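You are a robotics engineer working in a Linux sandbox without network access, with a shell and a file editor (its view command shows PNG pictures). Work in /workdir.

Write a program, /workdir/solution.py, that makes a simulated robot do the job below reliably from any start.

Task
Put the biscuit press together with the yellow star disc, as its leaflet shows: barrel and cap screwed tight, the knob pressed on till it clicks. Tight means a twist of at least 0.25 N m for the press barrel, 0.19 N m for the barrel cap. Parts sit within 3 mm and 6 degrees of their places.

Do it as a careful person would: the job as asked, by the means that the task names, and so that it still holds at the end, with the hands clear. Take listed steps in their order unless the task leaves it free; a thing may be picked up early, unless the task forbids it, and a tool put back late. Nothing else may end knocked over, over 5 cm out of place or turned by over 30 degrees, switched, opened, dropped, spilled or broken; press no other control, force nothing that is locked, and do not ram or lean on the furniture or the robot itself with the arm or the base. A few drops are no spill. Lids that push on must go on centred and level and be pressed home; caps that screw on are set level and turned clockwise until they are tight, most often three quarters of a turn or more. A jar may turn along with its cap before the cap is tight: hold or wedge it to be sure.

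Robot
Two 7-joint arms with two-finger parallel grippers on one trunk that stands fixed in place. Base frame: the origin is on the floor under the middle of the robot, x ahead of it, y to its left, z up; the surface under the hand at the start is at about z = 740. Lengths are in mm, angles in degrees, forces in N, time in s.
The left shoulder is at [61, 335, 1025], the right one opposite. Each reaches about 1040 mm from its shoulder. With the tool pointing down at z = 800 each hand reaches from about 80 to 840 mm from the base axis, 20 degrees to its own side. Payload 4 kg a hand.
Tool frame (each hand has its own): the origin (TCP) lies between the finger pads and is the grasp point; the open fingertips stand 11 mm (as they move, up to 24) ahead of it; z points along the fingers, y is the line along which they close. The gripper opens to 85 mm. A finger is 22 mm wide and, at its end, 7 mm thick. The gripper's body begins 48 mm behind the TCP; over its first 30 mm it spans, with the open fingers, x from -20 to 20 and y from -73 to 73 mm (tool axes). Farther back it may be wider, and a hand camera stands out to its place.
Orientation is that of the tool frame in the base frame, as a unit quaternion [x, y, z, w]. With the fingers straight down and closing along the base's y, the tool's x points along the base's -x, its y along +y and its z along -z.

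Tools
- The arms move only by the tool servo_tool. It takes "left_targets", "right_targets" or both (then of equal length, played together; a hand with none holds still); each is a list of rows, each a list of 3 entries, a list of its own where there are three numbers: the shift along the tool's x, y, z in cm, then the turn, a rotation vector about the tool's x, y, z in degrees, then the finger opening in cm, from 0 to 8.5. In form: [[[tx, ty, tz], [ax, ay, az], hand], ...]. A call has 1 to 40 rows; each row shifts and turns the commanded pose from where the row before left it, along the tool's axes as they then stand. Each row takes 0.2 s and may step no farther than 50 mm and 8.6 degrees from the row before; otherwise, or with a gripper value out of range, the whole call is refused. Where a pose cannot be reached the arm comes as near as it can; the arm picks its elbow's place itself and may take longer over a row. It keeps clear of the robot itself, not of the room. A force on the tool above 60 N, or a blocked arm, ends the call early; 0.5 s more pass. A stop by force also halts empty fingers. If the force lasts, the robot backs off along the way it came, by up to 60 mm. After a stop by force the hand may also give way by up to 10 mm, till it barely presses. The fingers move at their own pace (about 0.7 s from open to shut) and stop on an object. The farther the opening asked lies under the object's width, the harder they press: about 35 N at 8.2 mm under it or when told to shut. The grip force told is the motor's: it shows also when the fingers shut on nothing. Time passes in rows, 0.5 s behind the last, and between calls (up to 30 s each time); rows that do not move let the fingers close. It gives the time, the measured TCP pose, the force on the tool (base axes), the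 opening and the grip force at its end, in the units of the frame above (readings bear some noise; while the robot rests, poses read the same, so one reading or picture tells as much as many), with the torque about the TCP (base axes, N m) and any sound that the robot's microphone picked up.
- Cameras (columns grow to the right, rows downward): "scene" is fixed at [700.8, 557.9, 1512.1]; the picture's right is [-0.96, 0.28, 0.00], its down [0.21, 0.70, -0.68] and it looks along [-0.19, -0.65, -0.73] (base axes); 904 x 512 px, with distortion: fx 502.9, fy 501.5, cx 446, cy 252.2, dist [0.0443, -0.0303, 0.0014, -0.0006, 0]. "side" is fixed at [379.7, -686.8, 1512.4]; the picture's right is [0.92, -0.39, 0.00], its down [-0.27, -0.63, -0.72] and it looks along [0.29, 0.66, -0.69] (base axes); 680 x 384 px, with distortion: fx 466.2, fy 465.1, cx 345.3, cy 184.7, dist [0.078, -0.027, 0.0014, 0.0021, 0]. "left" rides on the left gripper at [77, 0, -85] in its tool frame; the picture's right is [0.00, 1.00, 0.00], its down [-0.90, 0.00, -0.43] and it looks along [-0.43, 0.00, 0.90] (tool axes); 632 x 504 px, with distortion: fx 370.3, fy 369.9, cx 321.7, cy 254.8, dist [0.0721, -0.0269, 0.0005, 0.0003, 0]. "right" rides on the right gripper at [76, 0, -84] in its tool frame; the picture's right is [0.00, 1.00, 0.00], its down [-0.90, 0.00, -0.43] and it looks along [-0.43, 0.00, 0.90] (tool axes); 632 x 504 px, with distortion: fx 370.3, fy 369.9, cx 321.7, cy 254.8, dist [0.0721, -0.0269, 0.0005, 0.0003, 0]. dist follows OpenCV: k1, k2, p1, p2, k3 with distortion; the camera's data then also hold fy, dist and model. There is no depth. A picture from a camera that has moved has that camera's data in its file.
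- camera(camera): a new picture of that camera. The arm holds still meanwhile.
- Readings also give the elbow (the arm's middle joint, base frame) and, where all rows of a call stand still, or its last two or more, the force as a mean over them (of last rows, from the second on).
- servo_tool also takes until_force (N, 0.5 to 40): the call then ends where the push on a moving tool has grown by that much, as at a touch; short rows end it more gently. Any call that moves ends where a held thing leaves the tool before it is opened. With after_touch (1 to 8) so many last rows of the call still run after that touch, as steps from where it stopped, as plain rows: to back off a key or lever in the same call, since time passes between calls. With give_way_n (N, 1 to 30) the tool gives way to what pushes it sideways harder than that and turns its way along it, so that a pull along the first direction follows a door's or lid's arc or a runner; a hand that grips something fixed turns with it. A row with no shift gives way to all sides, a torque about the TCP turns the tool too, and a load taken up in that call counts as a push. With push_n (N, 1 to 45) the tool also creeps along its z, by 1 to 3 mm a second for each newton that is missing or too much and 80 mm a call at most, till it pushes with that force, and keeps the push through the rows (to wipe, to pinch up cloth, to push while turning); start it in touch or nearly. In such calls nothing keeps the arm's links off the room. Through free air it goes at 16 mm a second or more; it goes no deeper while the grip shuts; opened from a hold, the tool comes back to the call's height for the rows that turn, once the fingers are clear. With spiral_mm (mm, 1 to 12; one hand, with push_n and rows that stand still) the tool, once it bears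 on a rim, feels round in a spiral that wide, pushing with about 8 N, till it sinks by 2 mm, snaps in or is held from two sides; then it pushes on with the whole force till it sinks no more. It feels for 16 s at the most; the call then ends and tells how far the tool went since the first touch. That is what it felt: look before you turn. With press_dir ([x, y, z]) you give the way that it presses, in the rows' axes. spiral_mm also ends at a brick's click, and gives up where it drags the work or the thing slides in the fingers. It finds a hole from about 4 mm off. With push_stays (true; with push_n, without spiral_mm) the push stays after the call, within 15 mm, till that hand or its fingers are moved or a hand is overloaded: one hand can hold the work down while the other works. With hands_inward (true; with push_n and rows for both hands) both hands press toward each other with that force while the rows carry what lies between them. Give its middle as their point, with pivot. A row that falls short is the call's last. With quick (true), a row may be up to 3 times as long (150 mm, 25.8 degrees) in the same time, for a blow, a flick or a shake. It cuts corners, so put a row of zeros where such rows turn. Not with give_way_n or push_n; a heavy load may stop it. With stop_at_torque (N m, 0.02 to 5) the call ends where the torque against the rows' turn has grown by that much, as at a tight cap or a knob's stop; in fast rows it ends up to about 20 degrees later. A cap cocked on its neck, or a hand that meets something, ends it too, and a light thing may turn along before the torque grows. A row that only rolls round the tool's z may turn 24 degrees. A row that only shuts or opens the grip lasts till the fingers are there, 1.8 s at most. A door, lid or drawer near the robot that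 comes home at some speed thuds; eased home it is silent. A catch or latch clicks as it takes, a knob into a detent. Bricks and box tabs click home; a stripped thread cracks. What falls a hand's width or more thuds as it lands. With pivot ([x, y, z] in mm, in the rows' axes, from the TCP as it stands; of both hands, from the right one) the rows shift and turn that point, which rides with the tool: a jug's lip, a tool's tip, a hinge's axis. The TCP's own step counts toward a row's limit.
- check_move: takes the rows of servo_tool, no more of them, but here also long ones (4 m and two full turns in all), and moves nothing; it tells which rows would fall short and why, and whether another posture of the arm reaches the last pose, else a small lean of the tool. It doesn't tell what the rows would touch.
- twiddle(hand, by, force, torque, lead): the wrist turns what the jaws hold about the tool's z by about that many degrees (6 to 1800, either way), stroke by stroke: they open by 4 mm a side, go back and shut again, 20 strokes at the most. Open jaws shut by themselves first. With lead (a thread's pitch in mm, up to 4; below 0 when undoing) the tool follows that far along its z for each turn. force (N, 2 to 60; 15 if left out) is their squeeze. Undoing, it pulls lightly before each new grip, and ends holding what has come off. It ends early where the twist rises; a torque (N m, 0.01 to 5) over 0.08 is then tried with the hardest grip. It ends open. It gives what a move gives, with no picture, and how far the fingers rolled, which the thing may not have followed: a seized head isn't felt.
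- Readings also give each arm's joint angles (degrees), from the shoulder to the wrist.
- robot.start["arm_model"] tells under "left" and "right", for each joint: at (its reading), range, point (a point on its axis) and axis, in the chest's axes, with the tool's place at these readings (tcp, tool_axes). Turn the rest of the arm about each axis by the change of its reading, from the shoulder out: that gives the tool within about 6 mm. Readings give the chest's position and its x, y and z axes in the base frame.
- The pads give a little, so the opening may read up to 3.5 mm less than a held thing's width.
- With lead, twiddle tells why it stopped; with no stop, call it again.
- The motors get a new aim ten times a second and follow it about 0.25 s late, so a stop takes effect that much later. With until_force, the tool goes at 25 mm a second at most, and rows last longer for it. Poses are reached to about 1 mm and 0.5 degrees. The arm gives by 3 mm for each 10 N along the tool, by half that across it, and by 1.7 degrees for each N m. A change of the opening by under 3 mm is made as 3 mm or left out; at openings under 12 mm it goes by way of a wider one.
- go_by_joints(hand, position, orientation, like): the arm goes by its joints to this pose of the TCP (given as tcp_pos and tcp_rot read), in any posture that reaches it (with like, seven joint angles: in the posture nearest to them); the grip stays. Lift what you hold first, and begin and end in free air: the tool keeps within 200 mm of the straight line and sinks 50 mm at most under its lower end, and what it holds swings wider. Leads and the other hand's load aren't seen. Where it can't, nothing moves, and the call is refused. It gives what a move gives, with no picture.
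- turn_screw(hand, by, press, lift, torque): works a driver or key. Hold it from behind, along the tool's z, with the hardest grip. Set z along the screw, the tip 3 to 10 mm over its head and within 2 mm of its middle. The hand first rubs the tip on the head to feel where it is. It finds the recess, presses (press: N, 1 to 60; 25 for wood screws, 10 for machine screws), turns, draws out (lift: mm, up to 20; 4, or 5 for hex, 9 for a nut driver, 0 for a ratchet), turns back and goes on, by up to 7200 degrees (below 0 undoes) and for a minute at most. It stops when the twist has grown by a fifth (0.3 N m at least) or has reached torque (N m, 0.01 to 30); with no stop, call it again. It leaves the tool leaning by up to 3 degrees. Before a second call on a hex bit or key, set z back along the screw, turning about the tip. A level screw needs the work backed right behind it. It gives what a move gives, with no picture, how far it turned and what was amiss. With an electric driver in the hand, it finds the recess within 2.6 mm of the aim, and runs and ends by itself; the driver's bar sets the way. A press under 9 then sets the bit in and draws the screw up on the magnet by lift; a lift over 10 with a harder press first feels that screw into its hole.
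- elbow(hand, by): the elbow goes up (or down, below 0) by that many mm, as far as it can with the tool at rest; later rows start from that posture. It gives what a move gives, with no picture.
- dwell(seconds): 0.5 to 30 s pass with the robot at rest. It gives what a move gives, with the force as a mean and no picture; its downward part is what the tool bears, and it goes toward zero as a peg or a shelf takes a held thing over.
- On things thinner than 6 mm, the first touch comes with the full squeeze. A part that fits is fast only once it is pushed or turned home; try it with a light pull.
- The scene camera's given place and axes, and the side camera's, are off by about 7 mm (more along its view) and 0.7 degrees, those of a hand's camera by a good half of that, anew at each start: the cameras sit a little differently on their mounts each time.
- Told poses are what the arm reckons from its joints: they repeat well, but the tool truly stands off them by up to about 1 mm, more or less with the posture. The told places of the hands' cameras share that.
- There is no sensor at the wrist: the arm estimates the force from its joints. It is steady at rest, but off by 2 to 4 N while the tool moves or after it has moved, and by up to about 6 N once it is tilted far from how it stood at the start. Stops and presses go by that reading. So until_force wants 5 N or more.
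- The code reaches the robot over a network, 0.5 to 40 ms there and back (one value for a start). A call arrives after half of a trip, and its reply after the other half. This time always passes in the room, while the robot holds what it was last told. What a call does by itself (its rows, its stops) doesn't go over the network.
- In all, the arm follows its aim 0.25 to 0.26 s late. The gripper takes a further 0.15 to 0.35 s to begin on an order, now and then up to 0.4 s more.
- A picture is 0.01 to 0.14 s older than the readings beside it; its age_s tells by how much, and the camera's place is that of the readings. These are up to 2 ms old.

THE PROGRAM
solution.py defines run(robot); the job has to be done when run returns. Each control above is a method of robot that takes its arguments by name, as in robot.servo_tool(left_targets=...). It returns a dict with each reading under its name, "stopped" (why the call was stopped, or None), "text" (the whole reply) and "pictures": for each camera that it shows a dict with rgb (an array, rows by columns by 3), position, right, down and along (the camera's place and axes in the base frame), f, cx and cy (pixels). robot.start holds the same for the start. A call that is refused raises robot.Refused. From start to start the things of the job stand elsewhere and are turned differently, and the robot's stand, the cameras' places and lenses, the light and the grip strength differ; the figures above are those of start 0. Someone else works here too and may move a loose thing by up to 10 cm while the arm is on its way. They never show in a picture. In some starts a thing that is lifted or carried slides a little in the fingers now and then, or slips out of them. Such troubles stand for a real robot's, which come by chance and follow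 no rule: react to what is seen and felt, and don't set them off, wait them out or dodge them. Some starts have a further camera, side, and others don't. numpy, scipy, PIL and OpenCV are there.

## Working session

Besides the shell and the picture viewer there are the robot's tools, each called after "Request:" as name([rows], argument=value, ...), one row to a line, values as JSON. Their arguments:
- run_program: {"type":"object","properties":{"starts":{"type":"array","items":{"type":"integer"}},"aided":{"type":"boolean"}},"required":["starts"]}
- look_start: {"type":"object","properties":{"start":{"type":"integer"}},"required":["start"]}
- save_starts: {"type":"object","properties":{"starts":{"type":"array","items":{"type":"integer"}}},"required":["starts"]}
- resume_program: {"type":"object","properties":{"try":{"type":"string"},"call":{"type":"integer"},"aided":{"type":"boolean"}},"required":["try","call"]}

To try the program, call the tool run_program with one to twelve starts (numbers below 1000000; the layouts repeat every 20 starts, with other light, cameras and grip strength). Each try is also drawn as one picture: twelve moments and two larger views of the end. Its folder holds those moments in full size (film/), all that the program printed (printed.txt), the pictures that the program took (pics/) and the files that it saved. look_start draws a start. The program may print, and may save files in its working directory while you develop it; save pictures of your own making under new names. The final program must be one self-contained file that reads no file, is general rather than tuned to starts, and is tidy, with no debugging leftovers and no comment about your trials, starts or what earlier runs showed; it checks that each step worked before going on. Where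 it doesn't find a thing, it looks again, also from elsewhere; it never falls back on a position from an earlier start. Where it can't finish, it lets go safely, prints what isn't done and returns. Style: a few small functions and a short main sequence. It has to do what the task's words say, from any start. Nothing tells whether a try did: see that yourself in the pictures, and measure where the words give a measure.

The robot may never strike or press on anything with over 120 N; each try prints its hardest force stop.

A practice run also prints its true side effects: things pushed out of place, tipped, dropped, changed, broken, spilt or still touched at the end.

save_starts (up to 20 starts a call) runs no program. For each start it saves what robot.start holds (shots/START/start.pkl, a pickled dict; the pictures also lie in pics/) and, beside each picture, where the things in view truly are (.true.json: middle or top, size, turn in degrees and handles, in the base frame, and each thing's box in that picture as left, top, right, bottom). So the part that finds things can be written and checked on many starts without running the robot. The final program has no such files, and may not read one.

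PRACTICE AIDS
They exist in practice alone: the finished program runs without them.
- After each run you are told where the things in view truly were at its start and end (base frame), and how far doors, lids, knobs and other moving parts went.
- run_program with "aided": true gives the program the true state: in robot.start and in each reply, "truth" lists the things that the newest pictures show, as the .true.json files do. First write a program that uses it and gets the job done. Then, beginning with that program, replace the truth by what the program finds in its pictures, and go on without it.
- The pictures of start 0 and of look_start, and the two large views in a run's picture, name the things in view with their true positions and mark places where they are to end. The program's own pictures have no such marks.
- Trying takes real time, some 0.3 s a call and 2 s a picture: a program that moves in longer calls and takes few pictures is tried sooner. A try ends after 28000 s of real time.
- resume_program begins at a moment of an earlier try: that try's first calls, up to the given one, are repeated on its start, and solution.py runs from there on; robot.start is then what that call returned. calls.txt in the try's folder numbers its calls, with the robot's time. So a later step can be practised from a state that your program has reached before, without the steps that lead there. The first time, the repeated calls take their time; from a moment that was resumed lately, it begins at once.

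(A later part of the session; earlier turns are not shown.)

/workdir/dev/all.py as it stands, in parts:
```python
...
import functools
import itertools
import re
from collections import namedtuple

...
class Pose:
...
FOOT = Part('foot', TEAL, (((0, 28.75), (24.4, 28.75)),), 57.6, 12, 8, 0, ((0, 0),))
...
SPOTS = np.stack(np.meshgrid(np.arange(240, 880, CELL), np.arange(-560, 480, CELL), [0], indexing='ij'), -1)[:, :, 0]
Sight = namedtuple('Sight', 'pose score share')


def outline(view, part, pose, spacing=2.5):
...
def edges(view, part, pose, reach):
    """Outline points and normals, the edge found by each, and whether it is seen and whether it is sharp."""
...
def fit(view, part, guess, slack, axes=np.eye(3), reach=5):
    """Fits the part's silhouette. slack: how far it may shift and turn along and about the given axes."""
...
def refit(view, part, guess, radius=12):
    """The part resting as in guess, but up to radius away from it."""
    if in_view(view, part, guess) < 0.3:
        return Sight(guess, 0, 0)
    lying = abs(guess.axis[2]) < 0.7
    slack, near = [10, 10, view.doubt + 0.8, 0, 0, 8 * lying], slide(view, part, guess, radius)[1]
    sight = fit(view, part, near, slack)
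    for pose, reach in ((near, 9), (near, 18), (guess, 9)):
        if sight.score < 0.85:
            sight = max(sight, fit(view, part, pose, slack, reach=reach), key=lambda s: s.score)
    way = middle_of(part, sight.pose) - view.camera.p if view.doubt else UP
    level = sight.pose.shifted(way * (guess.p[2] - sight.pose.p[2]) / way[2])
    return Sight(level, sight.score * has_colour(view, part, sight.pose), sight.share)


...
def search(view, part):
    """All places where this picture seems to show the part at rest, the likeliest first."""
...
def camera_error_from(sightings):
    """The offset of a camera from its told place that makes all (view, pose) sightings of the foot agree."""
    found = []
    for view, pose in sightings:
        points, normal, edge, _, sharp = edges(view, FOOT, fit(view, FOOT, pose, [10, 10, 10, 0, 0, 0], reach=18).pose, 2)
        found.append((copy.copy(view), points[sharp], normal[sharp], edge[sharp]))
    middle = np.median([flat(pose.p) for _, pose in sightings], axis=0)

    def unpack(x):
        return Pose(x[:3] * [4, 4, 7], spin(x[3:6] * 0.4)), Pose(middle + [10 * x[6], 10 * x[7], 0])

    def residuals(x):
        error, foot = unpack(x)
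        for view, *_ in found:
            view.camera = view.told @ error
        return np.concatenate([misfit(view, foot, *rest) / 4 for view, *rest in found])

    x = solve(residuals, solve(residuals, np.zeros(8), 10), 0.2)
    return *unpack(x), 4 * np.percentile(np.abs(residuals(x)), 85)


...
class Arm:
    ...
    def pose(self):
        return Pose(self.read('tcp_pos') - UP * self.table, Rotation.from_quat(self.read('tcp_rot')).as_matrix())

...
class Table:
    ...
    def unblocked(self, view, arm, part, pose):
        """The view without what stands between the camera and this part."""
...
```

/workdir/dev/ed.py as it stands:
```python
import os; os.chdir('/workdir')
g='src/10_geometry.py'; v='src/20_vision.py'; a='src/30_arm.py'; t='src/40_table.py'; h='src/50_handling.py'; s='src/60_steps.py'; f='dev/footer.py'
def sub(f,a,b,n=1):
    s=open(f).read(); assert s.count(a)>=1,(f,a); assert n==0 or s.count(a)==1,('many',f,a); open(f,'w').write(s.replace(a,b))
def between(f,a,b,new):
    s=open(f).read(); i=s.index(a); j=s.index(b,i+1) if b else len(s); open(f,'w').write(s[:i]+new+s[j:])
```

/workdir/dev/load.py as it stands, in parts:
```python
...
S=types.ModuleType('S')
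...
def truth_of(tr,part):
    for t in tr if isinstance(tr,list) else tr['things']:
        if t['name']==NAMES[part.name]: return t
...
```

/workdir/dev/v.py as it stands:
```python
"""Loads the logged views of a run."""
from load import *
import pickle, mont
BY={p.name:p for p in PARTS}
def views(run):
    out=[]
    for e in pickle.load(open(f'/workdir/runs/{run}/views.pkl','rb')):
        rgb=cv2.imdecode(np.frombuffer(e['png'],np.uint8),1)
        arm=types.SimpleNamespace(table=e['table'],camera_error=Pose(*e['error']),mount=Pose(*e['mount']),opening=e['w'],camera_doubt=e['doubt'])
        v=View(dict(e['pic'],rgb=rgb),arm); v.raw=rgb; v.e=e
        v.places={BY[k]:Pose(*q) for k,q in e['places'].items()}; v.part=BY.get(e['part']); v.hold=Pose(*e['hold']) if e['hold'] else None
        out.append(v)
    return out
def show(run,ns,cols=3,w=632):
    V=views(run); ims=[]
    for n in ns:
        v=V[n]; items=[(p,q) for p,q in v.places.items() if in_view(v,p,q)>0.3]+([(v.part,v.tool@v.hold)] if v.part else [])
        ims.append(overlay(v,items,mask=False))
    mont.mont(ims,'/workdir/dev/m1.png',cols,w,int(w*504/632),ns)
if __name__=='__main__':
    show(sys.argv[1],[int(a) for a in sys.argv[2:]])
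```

View /workdir/dev/m1.png

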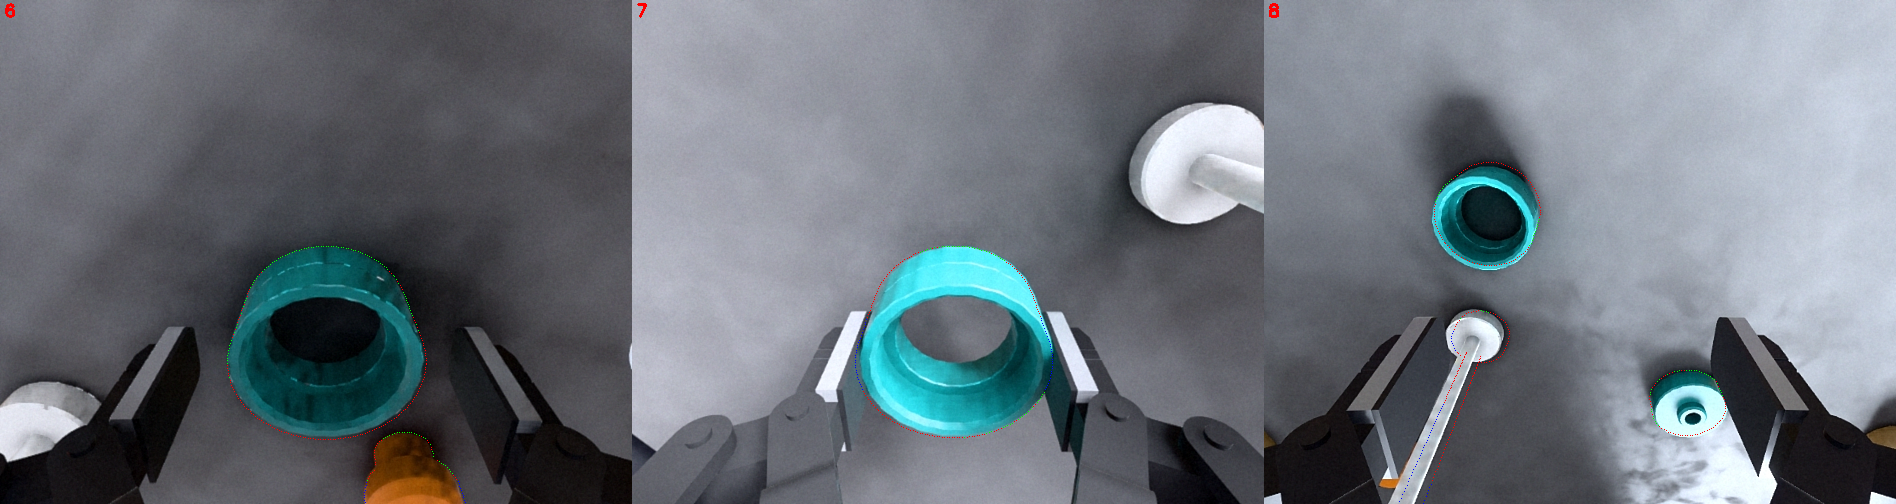

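```bash
cd /workdir && export OMP_NUM_THREADS=1 OPENBLAS_NUM_THREADS=1; PYTHONPATH=dev python3 - <<'E'
from ed import *
sub(v,"""        points, normal, edge, _, sharp = edges(view, FOOT, fit(view, FOOT, pose, [10, 10, 10, 0, 0, 0], reach=18).pose, 2)
""","""        sight = max((fit(view, FOOT, pose, [10, 10, 10, 0, 0, 0], reach=reach) for reach in (5, 9, 18)), key=score_of)
        points, normal, edge, _, sharp = edges(view, FOOT, sight.pose, 2)
""")
sub(v,"""Sight = namedtuple('Sight', 'pose score share')
""","""Sight = namedtuple('Sight', 'pose score share')
score_of = operator.attrgetter('score')
""")
sub(v,"key=lambda s: s.score)","key=score_of)")
sub(h,"key=lambda s: s.score)","key=score_of)")
sub(g,"import itertools\n","import itertools\nimport operator\n")
E
cat > dev/t5.py <<'E'
from v import *
import re
for run in sys.argv[1:]:
    groups=[]; cur=None
    for l in open(f'/workdir/runs/{run}/log.txt'):
        if '> calibrate' in l: cur=[]
        m=re.search(r' view (\d+)',l)
        if m and cur is not None: cur.append(int(m[1]))
        if '= camera_error_from' in l: groups.append((cur[-5:],l.split('res')[1].strip())); cur=None
    V=views(run)
    for ns,res in groups:
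        ss=[]
        for n in ns:
            v=V[n]; T=Table.__new__(Table); T.places=dict(v.places); T.fitted=[]
            arm=types.SimpleNamespace(part=None)
            pv=T.unblocked(v,arm,FOOT,v.places[FOOT]); s=refit(pv,FOOT,v.places[FOOT],22); s=refit(pv,FOOT,s.pose,22)
            ss.append((pv,s.pose))
        e,foot,r=camera_error_from(ss)
        t=truth_of(V[ns[-1]].e['truth'],FOOT)
        print(run,ns[0],'old',res,'new %.2f'%r,e.p,foot.p[:2]-t['centre'][:2] if t else '')
    del V
E
cd dev; python3 t5.py 020_start100 020_start101 020_start102 020_start104 020_start107 020_start108 020_start109 020_start116
```

```text
020_start100 14 old 22.75 new 22.73 [ 2.13  4.21 33.69] [ 3.45 -1.28]
020_start100 19 old 0.53 new 0.53 [ 1.76  1.66 -0.11] [ 0.89 -1.4 ]
020_start100 24 old 0.67 new 0.67 [ 4.83 -5.71  7.82] [-0.94 -1.02]
020_start101 8 old 0.71 new 0.70 [ 1.49 -2.36  7.67] [ 0.47 -1.03]
020_start101 13 old 0.54 new 0.54 [-0.33 -0.13 -2.03] [-0.48  0.29]
020_start102 7 old 260.13 new 257.34 [-21.57  46.34  16.04] [-1.91  9.69]
020_start102 12 old 0.74 new 0.75 [ 1.84  0.43 -1.74] [-0.85  0.79]
020_start102 17 old 0.60 new 0.60 [-3.46 -2.63  1.82] [ 0.51 -0.23]
020_start104 7 old 242.60 new 242.80 [50.31 13.26 15.46] [-8.14  3.55]
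020_start104 12 old 0.92 new 0.92 [ 0.66 -1.66 -2.55] [0.55 1.34]
020_start104 17 old 0.72 new 0.72 [1.61 1.52 6.88] [ 0.64 -0.62]
020_start107 7 old 0.71 new 0.71 [-1.52 -1.03  8.97] [-0.21  0.07]
020_start107 12 old 0.61 new 0.62 [ 1.21  2.48 -0.09] [0.25 1.28]
020_start108 8 old 219.05 new 218.83 [ 3.91 -0.53  8.05] [  4.9  -46.32]
020_start108 13 old 0.48 new 0.51 [-1.05  0.04  6.33] [0.5  0.78]
020_start108 18 old 0.51 new 0.51 [-3.05  2.31  1.4 ] [ 0.27 -0.64]
020_start109 7 old 132.86 new 132.82 [-12.61   8.72  75.  ] [5.65 6.92]
020_start109 12 old 11.13 new 82.30 [-0.47  0.63  4.89] [-0.36  1.29]
020_start109 17 old 0.54 new 0.54 [-0.02  0.49  4.97] [-0.37  1.09]
020_start109 22 old 0.48 new 0.48 [-0.12  1.11 -5.27] [0.15 0.03]
020_start116 7 old 0.63 new 0.63 [ 0.48  0.4  -1.96] [0.83 0.61]
020_start116 12 old 0.58 new 0.59 [-1.7  -1.59 12.17] [1.04 0.08]
```

```bash
cd /workdir && for r in 100 102 104 108 109; do echo == $r; sed -n '/> calibrate/,/calibrate right/p' runs/020_start$r/log.txt | grep "= see\|camera_error\|LOST" | cut -c1-130 | head -12; done
```

```text
== 100
  81.1 c37    = see foot [398.5  27.6   0. ] score 1.00 share 1.00 err [-0.5 -3.4  0.2] true [399.0, 31.0, 752.0] tilt 0 yaw -75.0
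  82.7 c39    = see foot [397.9  27.5   0. ] score 1.00 share 1.00 err [-1.1 -3.5  0.2] true [399.0, 31.0, 752.0] tilt 0 yaw -75.0
  86.2 c41    = see foot [402.2  27.5   0. ] score 0.98 share 1.00 err [ 3.2 -3.5  0.2] true [399.0, 31.0, 752.0] tilt 0 yaw -75.0
  89.8 c43    = see foot [401.8  31.7   0. ] score 1.00 share 1.00 err [2.8 0.7 0.2] true [399.0, 31.0, 752.0] tilt 0 yaw -75.0
  91.7 c45    = lose LOST barrel [ 555.  -126.4   23.4]
 116.4 c58    = see foot [398.1  28.2   0. ] score 1.00 share 1.00 err [-0.9 -2.8  0.2] true [399.0, 31.0, 752.0] tilt 0 yaw -75.0
 117.9 c60    = see foot [397.8  27.2   0. ] score 0.99 share 1.00 err [-1.2 -3.8  0.2] true [399.0, 31.0, 752.0] tilt 0 yaw -75.0
 121.2 c62    = see foot [402.4  27.6   0. ] score 0.97 share 1.00 err [ 3.4 -3.4  0.2] true [399.0, 31.0, 752.0] tilt 0 yaw -75.0
 124.8 c64    = see foot [401.9  31.7   0. ] score 1.00 share 1.00 err [2.9 0.7 0.2] true [399.0, 31.0, 752.0] tilt 0 yaw -75.0
 126.3 c66    = see foot [401.8  31.1   0. ] score 1.00 share 1.00 err [2.8 0.1 0.2] true [399.0, 31.0, 752.0] tilt 0 yaw -75.0
 126.3 c66    = camera_error_from [ 2.1  4.2 33.7] [0.2, -0.52, 0.68] foot [402.4  29.7   0. ] res 22.75
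 135.2 c71    = see foot [398.1  27.9   0. ] score 1.00 share 1.00 err [-0.9 -3.1  0.2] true [399.0, 31.0, 752.0] tilt 0 yaw -75.0
== 102
  84.6 c37    = see foot [441.8  -3.5  -0. ] score 0.98 share 1.00 err [ 1.8 -1.5  0.2] true [440.0, -2.0, 752.0] tilt 0 yaw -175.
  86.2 c39    = see foot [441.2  -3.2   0. ] score 0.98 share 1.00 err [ 1.2 -1.2  0.2] true [440.0, -2.0, 752.0] tilt 0 yaw -175.
  89.4 c41    = see foot [441.8   0.5   0. ] score 0.97 share 0.99 err [1.8 2.5 0.2] true [440.0, -2.0, 752.0] tilt 0 yaw -175.0
  92.9 c43    = see foot [437.6   1.    0. ] score 1.00 share 1.00 err [-2.4  3.   0.2] true [440.0, -2.0, 752.0] tilt 0 yaw -175.
  94.5 c45    = see foot [436.7   1.    0. ] score 1.00 share 1.00 err [-3.3  3.   0.2] true [440.0, -2.0, 752.0] tilt 0 yaw -175.
  94.5 c45    = camera_error_from [-19.3  48.4  18.6] [-1.44, -0.57, 0.31] foot [438.9   9.1   0. ] res 260.13
 103.3 c50    = see foot [442.   -3.4   0. ] score 1.00 share 1.00 err [ 2.  -1.4  0.2] true [440.0, -2.0, 752.0] tilt 0 yaw -175.
 104.7 c52    = see foot [440.2  -3.5   0. ] score 0.99 share 1.00 err [ 0.2 -1.5  0.2] true [440.0, -2.0, 752.0] tilt 0 yaw -175.
 108.0 c54    = see foot [442.2   0.4   0. ] score 0.97 share 1.00 err [2.2 2.4 0.2] true [440.0, -2.0, 752.0] tilt 0 yaw -175.0
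 111.5 c56    = see foot [437.7   0.9   0. ] score 1.00 share 1.00 err [-2.3  2.9  0.2] true [440.0, -2.0, 752.0] tilt 0 yaw -175.
 113.0 c58    = see foot [436.4   1.    0. ] score 1.00 share 1.00 err [-3.6  3.   0.2] true [440.0, -2.0, 752.0] tilt 0 yaw -175.
 113.0 c58    = camera_error_from [ 1.8  0.4 -1.7] [0.41, 0.32, 0.3] foot [439.2  -1.2   0. ] res 0.74
== 104
  78.0 c37    = see foot [484.    2.3   0. ] score 1.00 share 1.00 err [4.  2.3 0.2] true [480.0, 0.0, 752.0] tilt 0 yaw -21.0
  79.4 c39    = see foot [483.    1.9   0. ] score 1.00 share 1.00 err [3.  1.9 0.2] true [480.0, 0.0, 752.0] tilt 0 yaw -21.0
  82.7 c41    = see foot [480.2   4.    0. ] score 1.00 share 0.94 err [0.2 4.  0.2] true [480.0, 0.0, 752.0] tilt 0 yaw -21.0
  86.0 c43    = see foot [478.2   0.5   0. ] score 1.00 share 1.00 err [-1.8  0.5  0.2] true [480.0, 0.0, 752.0] tilt 0 yaw -21.0
  87.9 c45    = see foot [477.1  -0.5   0. ] score 1.00 share 1.00 err [-2.9 -0.5  0.2] true [480.0, 0.0, 752.0] tilt 0 yaw -21.0
  87.9 c45    = camera_error_from [50.6 13.4 16.1] [-0.39, 1.53, -0.28] foot [470.7   3.3   0. ] res 242.60
  96.8 c50    = see foot [483.7   2.2  -0. ] score 1.00 share 1.00 err [3.7 2.2 0.2] true [480.0, 0.0, 752.0] tilt 0 yaw -21.0
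  98.2 c52    = see foot [482.7   2.   -0. ] score 1.00 share 1.00 err [2.7 2.  0.2] true [480.0, 0.0, 752.0] tilt 0 yaw -21.0
 101.5 c54    = see foot [481.2   2.9  -0. ] score 0.99 share 0.95 err [1.2 2.9 0.2] true [480.0, 0.0, 752.0] tilt 0 yaw -21.0
 105.0 c56    = see foot [478.4   1.   -0. ] score 1.00 share 1.00 err [-1.6  1.   0.2] true [480.0, 0.0, 752.0] tilt 0 yaw -21.0
 106.4 c58    = see foot [477.3  -0.1  -0. ] score 1.00 share 1.00 err [-2.7 -0.1  0.2] true [480.0, 0.0, 752.0] tilt 0 yaw -21.0
 106.4 c58    = camera_error_from [ 0.7 -1.7 -2.5] [0.15, -0.06, 0.54] foot [480.6   1.3   0. ] res 0.92
== 108
  92.2 c42    = see foot [400.2  40.3   0. ] score 1.00 share 1.00 err [0.2 0.3 0.2] true [400.0, 40.0, 752.0] tilt 0 yaw 5.0
  93.7 c44    = see foot [400.9  42.    0. ] score 0.99 share 1.00 err [0.9 2.  0.2] true [400.0, 40.0, 752.0] tilt 0 yaw 5.0
  97.2 c46    = see foot [398.3  40.4   0. ] score 1.00 share 0.92 err [-1.7  0.4  0.2] true [400.0, 40.0, 752.0] tilt 0 yaw 5.0
 100.5 c48    = see foot [400.3  39.4   0. ] score 1.00 share 1.00 err [ 0.3 -0.6  0.2] true [400.0, 40.0, 752.0] tilt 0 yaw 5.0
 102.0 c50    = see foot [401.   41.4   0. ] score 1.00 share 1.00 err [1.  1.4 0.2] true [400.0, 40.0, 752.0] tilt 0 yaw 5.0
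 102.0 c50    = camera_error_from [ 3.9 -0.6  8.1] [-0.08, 0.19, 0.08] foot [405.   -6.4   0. ] res 219.05
 111.0 c55    = see foot [400.   41.2  -0. ] score 0.99 share 1.00 err [-0.   1.2  0.2] true [400.0, 40.0, 752.0] tilt 0 yaw 5.0
 112.6 c57    = see foot [400.8  42.1  -0. ] score 0.99 share 1.00 err [0.8 2.1 0.2] true [400.0, 40.0, 752.0] tilt 0 yaw 5.0
 116.2 c59    = see foot [398.1  40.1  -0. ] score 1.00 share 0.92 err [-1.9  0.1  0.2] true [400.0, 40.0, 752.0] tilt 0 yaw 5.0
 119.5 c61    = see foot [400.2  39.4  -0. ] score 1.00 share 1.00 err [ 0.2 -0.6  0.2] true [400.0, 40.0, 752.0] tilt 0 yaw 5.0
 121.0 c63    = see foot [400.9  41.5  -0. ] score 1.00 share 1.00 err [0.9 1.5 0.2] true [400.0, 40.0, 752.0] tilt 0 yaw 5.0
 121.0 c63    = camera_error_from [-1.1  0.1  6.3] [0.02, 0.03, 0.06] foot [400.5  40.8   0. ] res 0.48
== 109
  85.2 c37    = see foot [398.3  -0.2   0. ] score 1.00 share 1.00 err [-1.7  0.8  0.2] true [400.0, -1.0, 752.0] tilt 0 yaw 151.0
  86.8 c39    = see foot [399.4   0.6   0. ] score 0.96 share 1.00 err [-0.6  1.6  0.2] true [400.0, -1.0, 752.0] tilt 0 yaw 151.0
  90.3 c41    = see foot [397.7  -0.8   0. ] score 1.00 share 0.97 err [-2.3  0.2  0.2] true [400.0, -1.0, 752.0] tilt 0 yaw 151.0
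  93.8 c43    = see foot [399.6  -1.    0. ] score 1.00 share 1.00 err [-0.4 -0.   0.2] true [400.0, -1.0, 752.0] tilt 0 yaw 151.0
  95.3 c45    = see foot [400.6  -0.2   0. ] score 0.99 share 1.00 err [0.6 0.8 0.2] true [400.0, -1.0, 752.0] tilt 0 yaw 151.0
  95.3 c45    = camera_error_from [-12.5   8.7  75.3] [-0.19, -0.2, 0.76] foot [405.6   6.    0. ] res 132.86
 104.1 c50    = see foot [398.2  -0.5   0. ] score 1.00 share 1.00 err [-1.8  0.5  0.2] true [400.0, -1.0, 752.0] tilt 0 yaw 151.0
 105.7 c52    = see foot [336.7 -47.3   0. ] score 1.00 share 0.73 err [-2.3  0.7  0.2] true [339.0, -48.0, 752.0] tilt 0 yaw 142.
 108.8 c54    = see foot [336.8 -47.1   0. ] score 1.00 share 0.98 err [-2.2  0.9  0.2] true [339.0, -48.0, 752.0] tilt 0 yaw 142.
 112.4 c56    = see foot [338.8 -47.6   0. ] score 1.00 share 1.00 err [-0.2  0.4  0.2] true [339.0, -48.0, 752.0] tilt 0 yaw 142.
 113.9 c58    = see foot [339.8 -46.8   0. ] score 0.99 share 1.00 err [0.8 1.2 0.2] true [339.0, -48.0, 752.0] tilt 0 yaw 142.0
 113.9 c58    = camera_error_from [-0.5  0.3  4.9] [-0.03, -0.19, -0.02] foot [338.8 -46.7   0. ] res 11.13
```

```bash
cd /workdir/dev && export OMP_NUM_THREADS=1 OPENBLAS_NUM_THREADS=1; python3 - <<'E'
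from v import *
V=views('020_start104')
ss=[]
for n in range(7,12):
    v=V[n]; T=Table.__new__(Table); T.places=dict(v.places); T.fitted=[]
    arm=types.SimpleNamespace(part=None)
    pv=T.unblocked(v,arm,FOOT,v.places[FOOT]); s=refit(pv,FOOT,v.places[FOOT],22); s=refit(pv,FOOT,s.pose,22)
    ss.append((pv,s.pose)); print(n,v.e['side'],s.pose.p,s.score,[ (round(f.score,2),f.pose.p) for f in (fit(pv,FOOT,s.pose,[10,10,10,0,0,0],reach=r) for r in (5,9,18))])
old=S.solve
def solve(res,x,scale,rounds=3):
    for i in range(rounds):
        x=old(res,x,scale,1)
        if len(x)==8: print(scale,x,np.percentile(np.abs(res(x)),[50,85,100]))
    return x
S.solve=solve
camera_error_from(ss)
E
```

```text
7 left [484.05   2.27   0.  ] 1.0 [(np.float64(1.0), array([484.34,   2.2 ,  -0.62])), (np.float64(1.0), array([484.33,   2.2 ,  -0.6 ])), (np.float64(1.0), array([484.32,   2.2 ,  -0.59]))]
8 left [483.04   1.9    0.  ] 1.0 [(np.float64(1.0), array([483.57,   2.1 ,  -0.97])), (np.float64(1.0), array([483.57,   2.09,  -0.96])), (np.float64(1.0), array([483.57,   2.1 ,  -0.97]))]
9 left [480.21   3.97   0.  ] 1.0 [(np.float64(1.0), array([479.61,   4.53,  -1.36])), (np.float64(1.0), array([479.61,   4.53,  -1.37])), (np.float64(1.0), array([479.61,   4.53,  -1.36]))]
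10 left [478.23   0.48   0.  ] 1.0 [(np.float64(1.0), array([477.65,   0.21,  -1.01])), (np.float64(1.0), array([477.66,   0.21,  -1.  ])), (np.float64(1.0), array([477.66,   0.21,  -1.  ]))]
11 left [477.07  -0.49   0.  ] 1.0 [(np.float64(1.0), array([476.64,  -0.37,  -0.96])), (np.float64(1.0), array([476.62,  -0.37,  -0.98])), (np.float64(1.0), array([476.63,  -0.37,  -0.97]))]
10 [-14.03 -10.37 -26.57 -28.24  51.1  -43.98  -0.89  -0.96] [18.15 38.75 52.4 ]
10 [ -4.84  -4.77 -22.44 -14.74  32.48 -69.15  -0.66  -1.  ] [17.   36.02 48.68]
10 [ -6.46  -4.58 -20.66 -11.99  30.51 -86.29  -0.46  -1.13] [15.96 33.99 45.59]
0.2 [16.67  1.32 -3.86 -4.6   7.69 -5.19 -2.06  0.45] [22.22 58.94 85.36]
0.2 [13.89  3.1   2.52 -1.08  4.57 -1.3  -1.44  0.48] [24.14 62.9  95.33]
0.2 [12.58  3.32  2.21 -1.01  3.78 -0.84 -0.84  0.17] [23.74 60.7  85.46]
```

```bash
cd /workdir/dev && export OMP_NUM_THREADS=1 OPENBLAS_NUM_THREADS=1; python3 - <<'E'
from v import *
print(np.__version__)
V=views('020_start104')
ss=[]
for n in range(7,12):
    v=V[n]; T=Table.__new__(Table); T.places=dict(v.places); T.fitted=[]
    arm=types.SimpleNamespace(part=None)
    pv=T.unblocked(v,arm,FOOT,v.places[FOOT]); s=refit(pv,FOOT,v.places[FOOT],22); s=refit(pv,FOOT,s.pose,22)
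    ss.append((pv,s.pose))
old=S.solve
def solve(res,x,scale,rounds=3):
    if len(x)==8 and scale==10:
        r=res(x); print(r.shape,r.dtype,np.percentile(np.abs(r),[50,85,99,100]))
        J=np.stack([(res(x + step) - r) / 0.01 for step in 0.01 * np.eye(len(x))], 1)
        print(np.abs(J).max(0),np.abs(J).mean(0))
        w=J.T/(1+(r/scale)**2)
        print(np.abs(w@J-np.einsum('ij,jk->ik',w,J)).max(),np.abs(w@r-np.einsum('ij,j->i',w,r)).max())
        A=np.einsum('ij,jk->ik',w,J)+np.eye(8); print(np.linalg.eigvalsh(A)); print(np.linalg.solve(A,np.einsum('ij,j->i',w,r)))
        print(np.linalg.solve(w@J+np.eye(8),w@r))
    return old(res,x,scale,rounds)
S.solve=solve
camera_error_from(ss)
E
```

```text
2.3.5
(819,) float64 [25.83 30.74 34.76 35.52]
[2.93 2.93 1.49 0.67 0.75 0.28 6.54 7.49] [1.42 1.43 0.52 0.42 0.43 0.1  3.22 3.58]
2.2737367544323206e-13 8.526512829121202e-13
[   1.2     2.17    3.69   40.85  268.69  301.68 1451.33 1649.19]
[ 14.03  10.37  26.57  28.24 -51.1   43.98   0.89   0.96]
[ 14.03  10.37  26.57  28.24 -51.1   43.98   0.89   0.96]
```

```bash
cd /workdir && export OMP_NUM_THREADS=1 OPENBLAS_NUM_THREADS=1; PYTHONPATH=dev python3 - <<'E'
from ed import *
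sub(v,"""        sight = max((fit(view, FOOT, pose, [10, 10, 10, 0, 0, 0], reach=reach) for reach in (5, 9, 18)), key=score_of)
""","""        sight = fit(view, FOOT, Pose(pose.p), [10, 10, 10, 0, 0, 0], reach=9)
""")
E
cd dev; python3 t5.py 020_start100 020_start102 020_start104 020_start108 020_start109; cd ..; python3 - <<'E'
import json,glob
for i in range(20):
    t=json.load(open(glob.glob(f'shots/{i}/pics/*scene.true.json')[0]))
    t=t if isinstance(t,list) else t['things']
    d={x['name']:x for x in t}
    print(i,' '.join(f"{k.split()[-1]}({d[k]['centre'][0]:.0f},{d[k]['centre'][1]:.0f}{(';%.0f'%d[k]['yaw']) if k in('press barrel','disc rest') else ''})" for k in ('biscuit press foot','yellow star disc','disc rest','press barrel','press plunger','barrel cap','plunger knob') if k in d))
E
```

```text
020_start100 14 old 22.75 new 0.45 [ 2.09  2.3  -0.4 ] [ 0.9  -1.49]
020_start100 19 old 0.53 new 0.53 [ 1.76  1.66 -0.11] [ 0.89 -1.4 ]
020_start100 24 old 0.67 new 0.66 [ 4.83 -5.72  7.82] [-0.94 -1.02]
020_start102 7 old 260.13 new 0.48 [ 2.13 -0.74 -1.4 ] [-0.65  0.81]
020_start102 12 old 0.74 new 0.75 [ 1.85  0.43 -1.75] [-0.85  0.79]
020_start102 17 old 0.60 new 0.60 [-3.46 -2.64  1.82] [ 0.51 -0.23]
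020_start104 7 old 242.60 new 0.55 [ 0.18 -1.15 -2.65] [0.63 1.12]
020_start104 12 old 0.92 new 0.92 [ 0.66 -1.66 -2.55] [0.55 1.34]
020_start104 17 old 0.72 new 0.72 [1.61 1.52 6.88] [ 0.64 -0.61]
020_start108 8 old 219.05 new 0.55 [-1.    0.01  6.06] [0.64 0.82]
020_start108 13 old 0.48 new 0.50 [-1.05  0.04  6.33] [0.5  0.78]
020_start108 18 old 0.51 new 0.50 [-3.06  2.31  1.4 ] [ 0.27 -0.64]
020_start109 7 old 132.86 new 0.54 [-0.09  0.33  4.95] [-0.51  0.78]
020_start109 12 old 11.13 new 81.11 [-0.37  0.55  4.95] [-0.32  1.23]
020_start109 17 old 0.54 new 0.54 [-0.02  0.49  4.98] [-0.37  1.09]
020_start109 22 old 0.48 new 0.49 [-0.13  1.11 -5.27] [0.15 0.03]
0 foot(582,-317) disc(625,-225) rest(625,-225;-180) barrel(503,-102;157) plunger(691,64) cap(651,244) knob(511,40)
1 foot(612,-165) disc(681,-310) rest(681,-310;171) barrel(437,-1;48) plunger(687,-221) cap(617,-8) knob(763,-28)
2 foot(650,178) disc(588,-277) rest(588,-277;-178) barrel(630,-71;177) plunger(780,-49) cap(656,-180) knob(736,-206)
3 foot(668,-209) disc(599,-376) rest(599,-376;161) barrel(637,103;-17) plunger(671,-125) cap(756,-211) knob(519,-75)
4 foot(548,57) disc(724,-247) rest(724,-247;179) barrel(794,-111;96) plunger(583,-164) cap(697,-60) knob(771,234)
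5 foot(638,-73) disc(694,-295) rest(694,-295;168) barrel(494,-139;-30) plunger(778,93) cap(479,-22) knob(733,-197)
6 foot(609,11) disc(620,-213) rest(620,-213;-148) barrel(746,-57;-68) plunger(497,-16) cap(523,157) knob(630,-62)
7 foot(646,32) disc(575,-251) rest(575,-251;145) barrel(529,-51;-63) plunger(736,-235) cap(667,-97) knob(748,10)
8 foot(583,69) disc(715,-208) rest(715,-208;-163) barrel(734,23;-91) plunger(645,-14) cap(512,-65) knob(723,-79)
9 foot(739,147) disc(596,-280) rest(596,-280;167) barrel(679,-17;60) plunger(772,-140) cap(539,118) knob(531,32)
10 foot(622,-110) disc(657,-386) rest(657,-386;-169) barrel(583,-243;-18) plunger(754,-38) cap(611,68) knob(699,-167)
11 foot(642,-32) disc(522,-308) rest(522,-308;156) barrel(440,-138;-31) plunger(723,11) cap(644,69) knob(700,-238)
12 foot(506,-210) disc(625,-125) rest(625,-125;-180) barrel(700,246;168) plunger(579,195) cap(702,72) knob(558,94)
13 foot(547,-154) disc(531,-261) rest(531,-261;-168) barrel(625,218;-23) plunger(628,115) cap(377,-114) knob(692,-45)
14 foot(672,91) disc(620,-234) rest(620,-234;-174) barrel(353,21;-169) plunger(572,49) cap(686,-122) knob(468,126)
15 foot(635,23) disc(614,-368) rest(614,-368;156) barrel(620,-151;-37) plunger(764,-122) cap(507,-159) knob(523,51)
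16 foot(736,152) disc(619,-260) rest(619,-260;177) barrel(741,-82;-8) plunger(629,-71) cap(612,106) knob(814,-162)
17 foot(715,-80) disc(551,-277) rest(551,-277;149) barrel(496,-96;-19) plunger(620,-69) cap(544,38) knob(542,117)
18 foot(638,-70) disc(589,-243) rest(589,-243;173) barrel(525,-57;-86) plunger(460,161) cap(711,222) knob(514,66)
19 foot(582,-16) disc(581,-219) rest(581,-219;-148) barrel(638,259;161) plunger(552,-100) cap(434,-52) knob(589,84)
```

```bash
cd /workdir && grep -h "twidd" runs/020_start10[0124]/log.txt | cut -c1-420 | head -8; for r in 100 101 102 104 107 108 109; do echo == $r; sed -n '/> insert barrel/,$p' runs/020_start$r/log.txt | grep -A14 "= see foot" | grep "until_force': 6" | head -1 | cut -c1-150;  grep -m1 -A30 "> feel_top barrel" runs/020_start$r/log.txt | grep -m1 "= feel_top"; done
```

```text
 402.9 c222      . L twidd 0 {'by': 1200, 'force': 20, 'torque': 0.33, 'lead': 2.5} [399.2  32.  131.4] yaw 18 lean 0.5 w 69.1 F [1.0, -0.1, -0.6] J [ 15  37 -40  99  28  54  96] fingers rolled: 721.0 | strokes: 6 | stopped: the twist at the wrist rose to the torque asked for
 595.3 c320      . L twidd 0 {'by': 1200, 'force': 20, 'torque': 0.27, 'lead': 2.5} [402.1  29.3 138.8] yaw 30 lean 0.4 w 70.8 F [0.5, -1.2, 0.6] J [ 17  36 -37  98  25  54  86] fingers rolled: 696.0 | strokes: 6 | stopped: the twist at the wrist rose to the torque asked for
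 300.0 c145      . L twidd 0 {'by': 1200, 'force': 20, 'torque': 0.33, 'lead': 2.5} [519.4 -81.1 131.2] yaw 120 lean 0.7 w 69.4 F [0.8, -0.3, -1.0] J [42 51  1 60  0 70 18] fingers rolled: 713.0 | strokes: 7 | stopped: the twist at the wrist rose to the torque asked for
 500.1 c252      . R twidd 0 {'by': 1200, 'force': 20, 'torque': 0.27, 'lead': 2.5} [519.8 -81.5 139.4] yaw -170 lean 0.1 w 69.7 F [-0.9, 0.5, -2.1] J [ 27  38  -1  84   1  58 -19] fingers rolled: 699.0 | strokes: 6 | stopped: the twist at the wrist rose to the torque asked for
 296.6 c154      . R twidd 0 {'by': 1200, 'force': 20, 'torque': 0.33, 'lead': 2.5} [439.   -3.4 132.1] yaw -174 lean 0.3 w 69.7 F [0.2, -1.4, -0.2] J [ 46  36   9  90  -6  54 -29] fingers rolled: 724.0 | strokes: 6 | stopped: the twist at the wrist rose to the torque asked for
 341.9 c187      . R twidd 0 {'by': 1200, 'force': 20, 'torque': 0.33, 'lead': 2.5} [441.1  -3.6 135. ] yaw -46 lean 0.7 w 69.9 F [-0.4, -1.5, 0.5] J [  9  51 -60  88  46  69  57] fingers rolled: 0.0 | strokes: 2 | stopped: the twist at the wrist rose to the torque asked for
 539.9 c290      . R twidd 0 {'by': 1200, 'force': 20, 'torque': 0.27, 'lead': 2.5} [440.4  -4.1 138.6] yaw -160 lean 0.3 w 69.9 F [0.3, -0.3, 1.3] J [ 41  35   0  89   0  55 -21] fingers rolled: 699.0 | strokes: 6 | stopped: the twist at the wrist rose to the torque asked for
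 309.2 c159      . R twidd 0 {'by': 1200, 'force': 20, 'torque': 0.33, 'lead': 2.5} [479.9  -2.9 136.2] yaw 25 lean 1.0 w 69.8 F [0.9, -1.3, -1.8] J [  60   44   41   84  -32   64 -168] fingers rolled: 1010.0 | strokes: 6
== 100
 307.6 c197      . R servo 8 {'until_force': 6} [398.5  31.  135.2] yaw -90 lean 0.3 w 46.8 F [-0.2, 0.3, -0.2] J [45 35 -3 91  2 54 41] stopped in ro
 321.0 c209    = feel_top 5.0
== 101
 196.5 c120      . L servo 8 {'until_force': 6} [521.8 -85.2 135.1] yaw 105 lean 0.7 w 45.9 F [-1.1, 1.2, 5.8] J [ 53  52  26  59 -22  74  46] 
 210.0 c132    = feel_top 5.3
== 102
 203.3 c129      . R servo 8 {'until_force': 6} [441.1  -1.5 136. ] yaw -105 lean 0.1 w 46.0 F [0.9, 0.1, 2.6] J [41 36  1 89 -1 55 36] stopped in row
 216.7 c141    = feel_top 5.0
== 104
 206.8 c134      . R servo 8 {'until_force': 6} [479.5  -1.1 131.4] yaw -105 lean 1.0 w 46.4 F [0.8, -2.2, -0.6] J [ 28  40 -17  83  14  57  26] 
 221.0 c146    = feel_top 0.3
== 107
 194.2 c126      . R servo 8 {'until_force': 6} [398.   79.1 131.7] yaw -105 lean 0.6 w 46.4 F [-0.9, 0.2, -0.6] J [ 39  41 -20  83  16  58  12] 
 208.6 c138    = feel_top -0.0
== 108
 220.5 c137      . L servo 8 {'until_force': 6} [401.5  39.5 131.3] yaw 105 lean 0.4 w 46.7 F [0.5, -0.6, 0.5] J [ 46  30   8 102  -5  48  39] 
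 234.6 c149    = feel_top 0.3
== 109
 224.9 c145      . R servo 8 {'until_force': 6} [340.  -46.8 132.6] yaw -105 lean 0.8 w 46.8 F [1.2, 0.8, 0.0] J [ 31  27 -21 110  14  46  16] 
 238.7 c157    = feel_top 0.2
```

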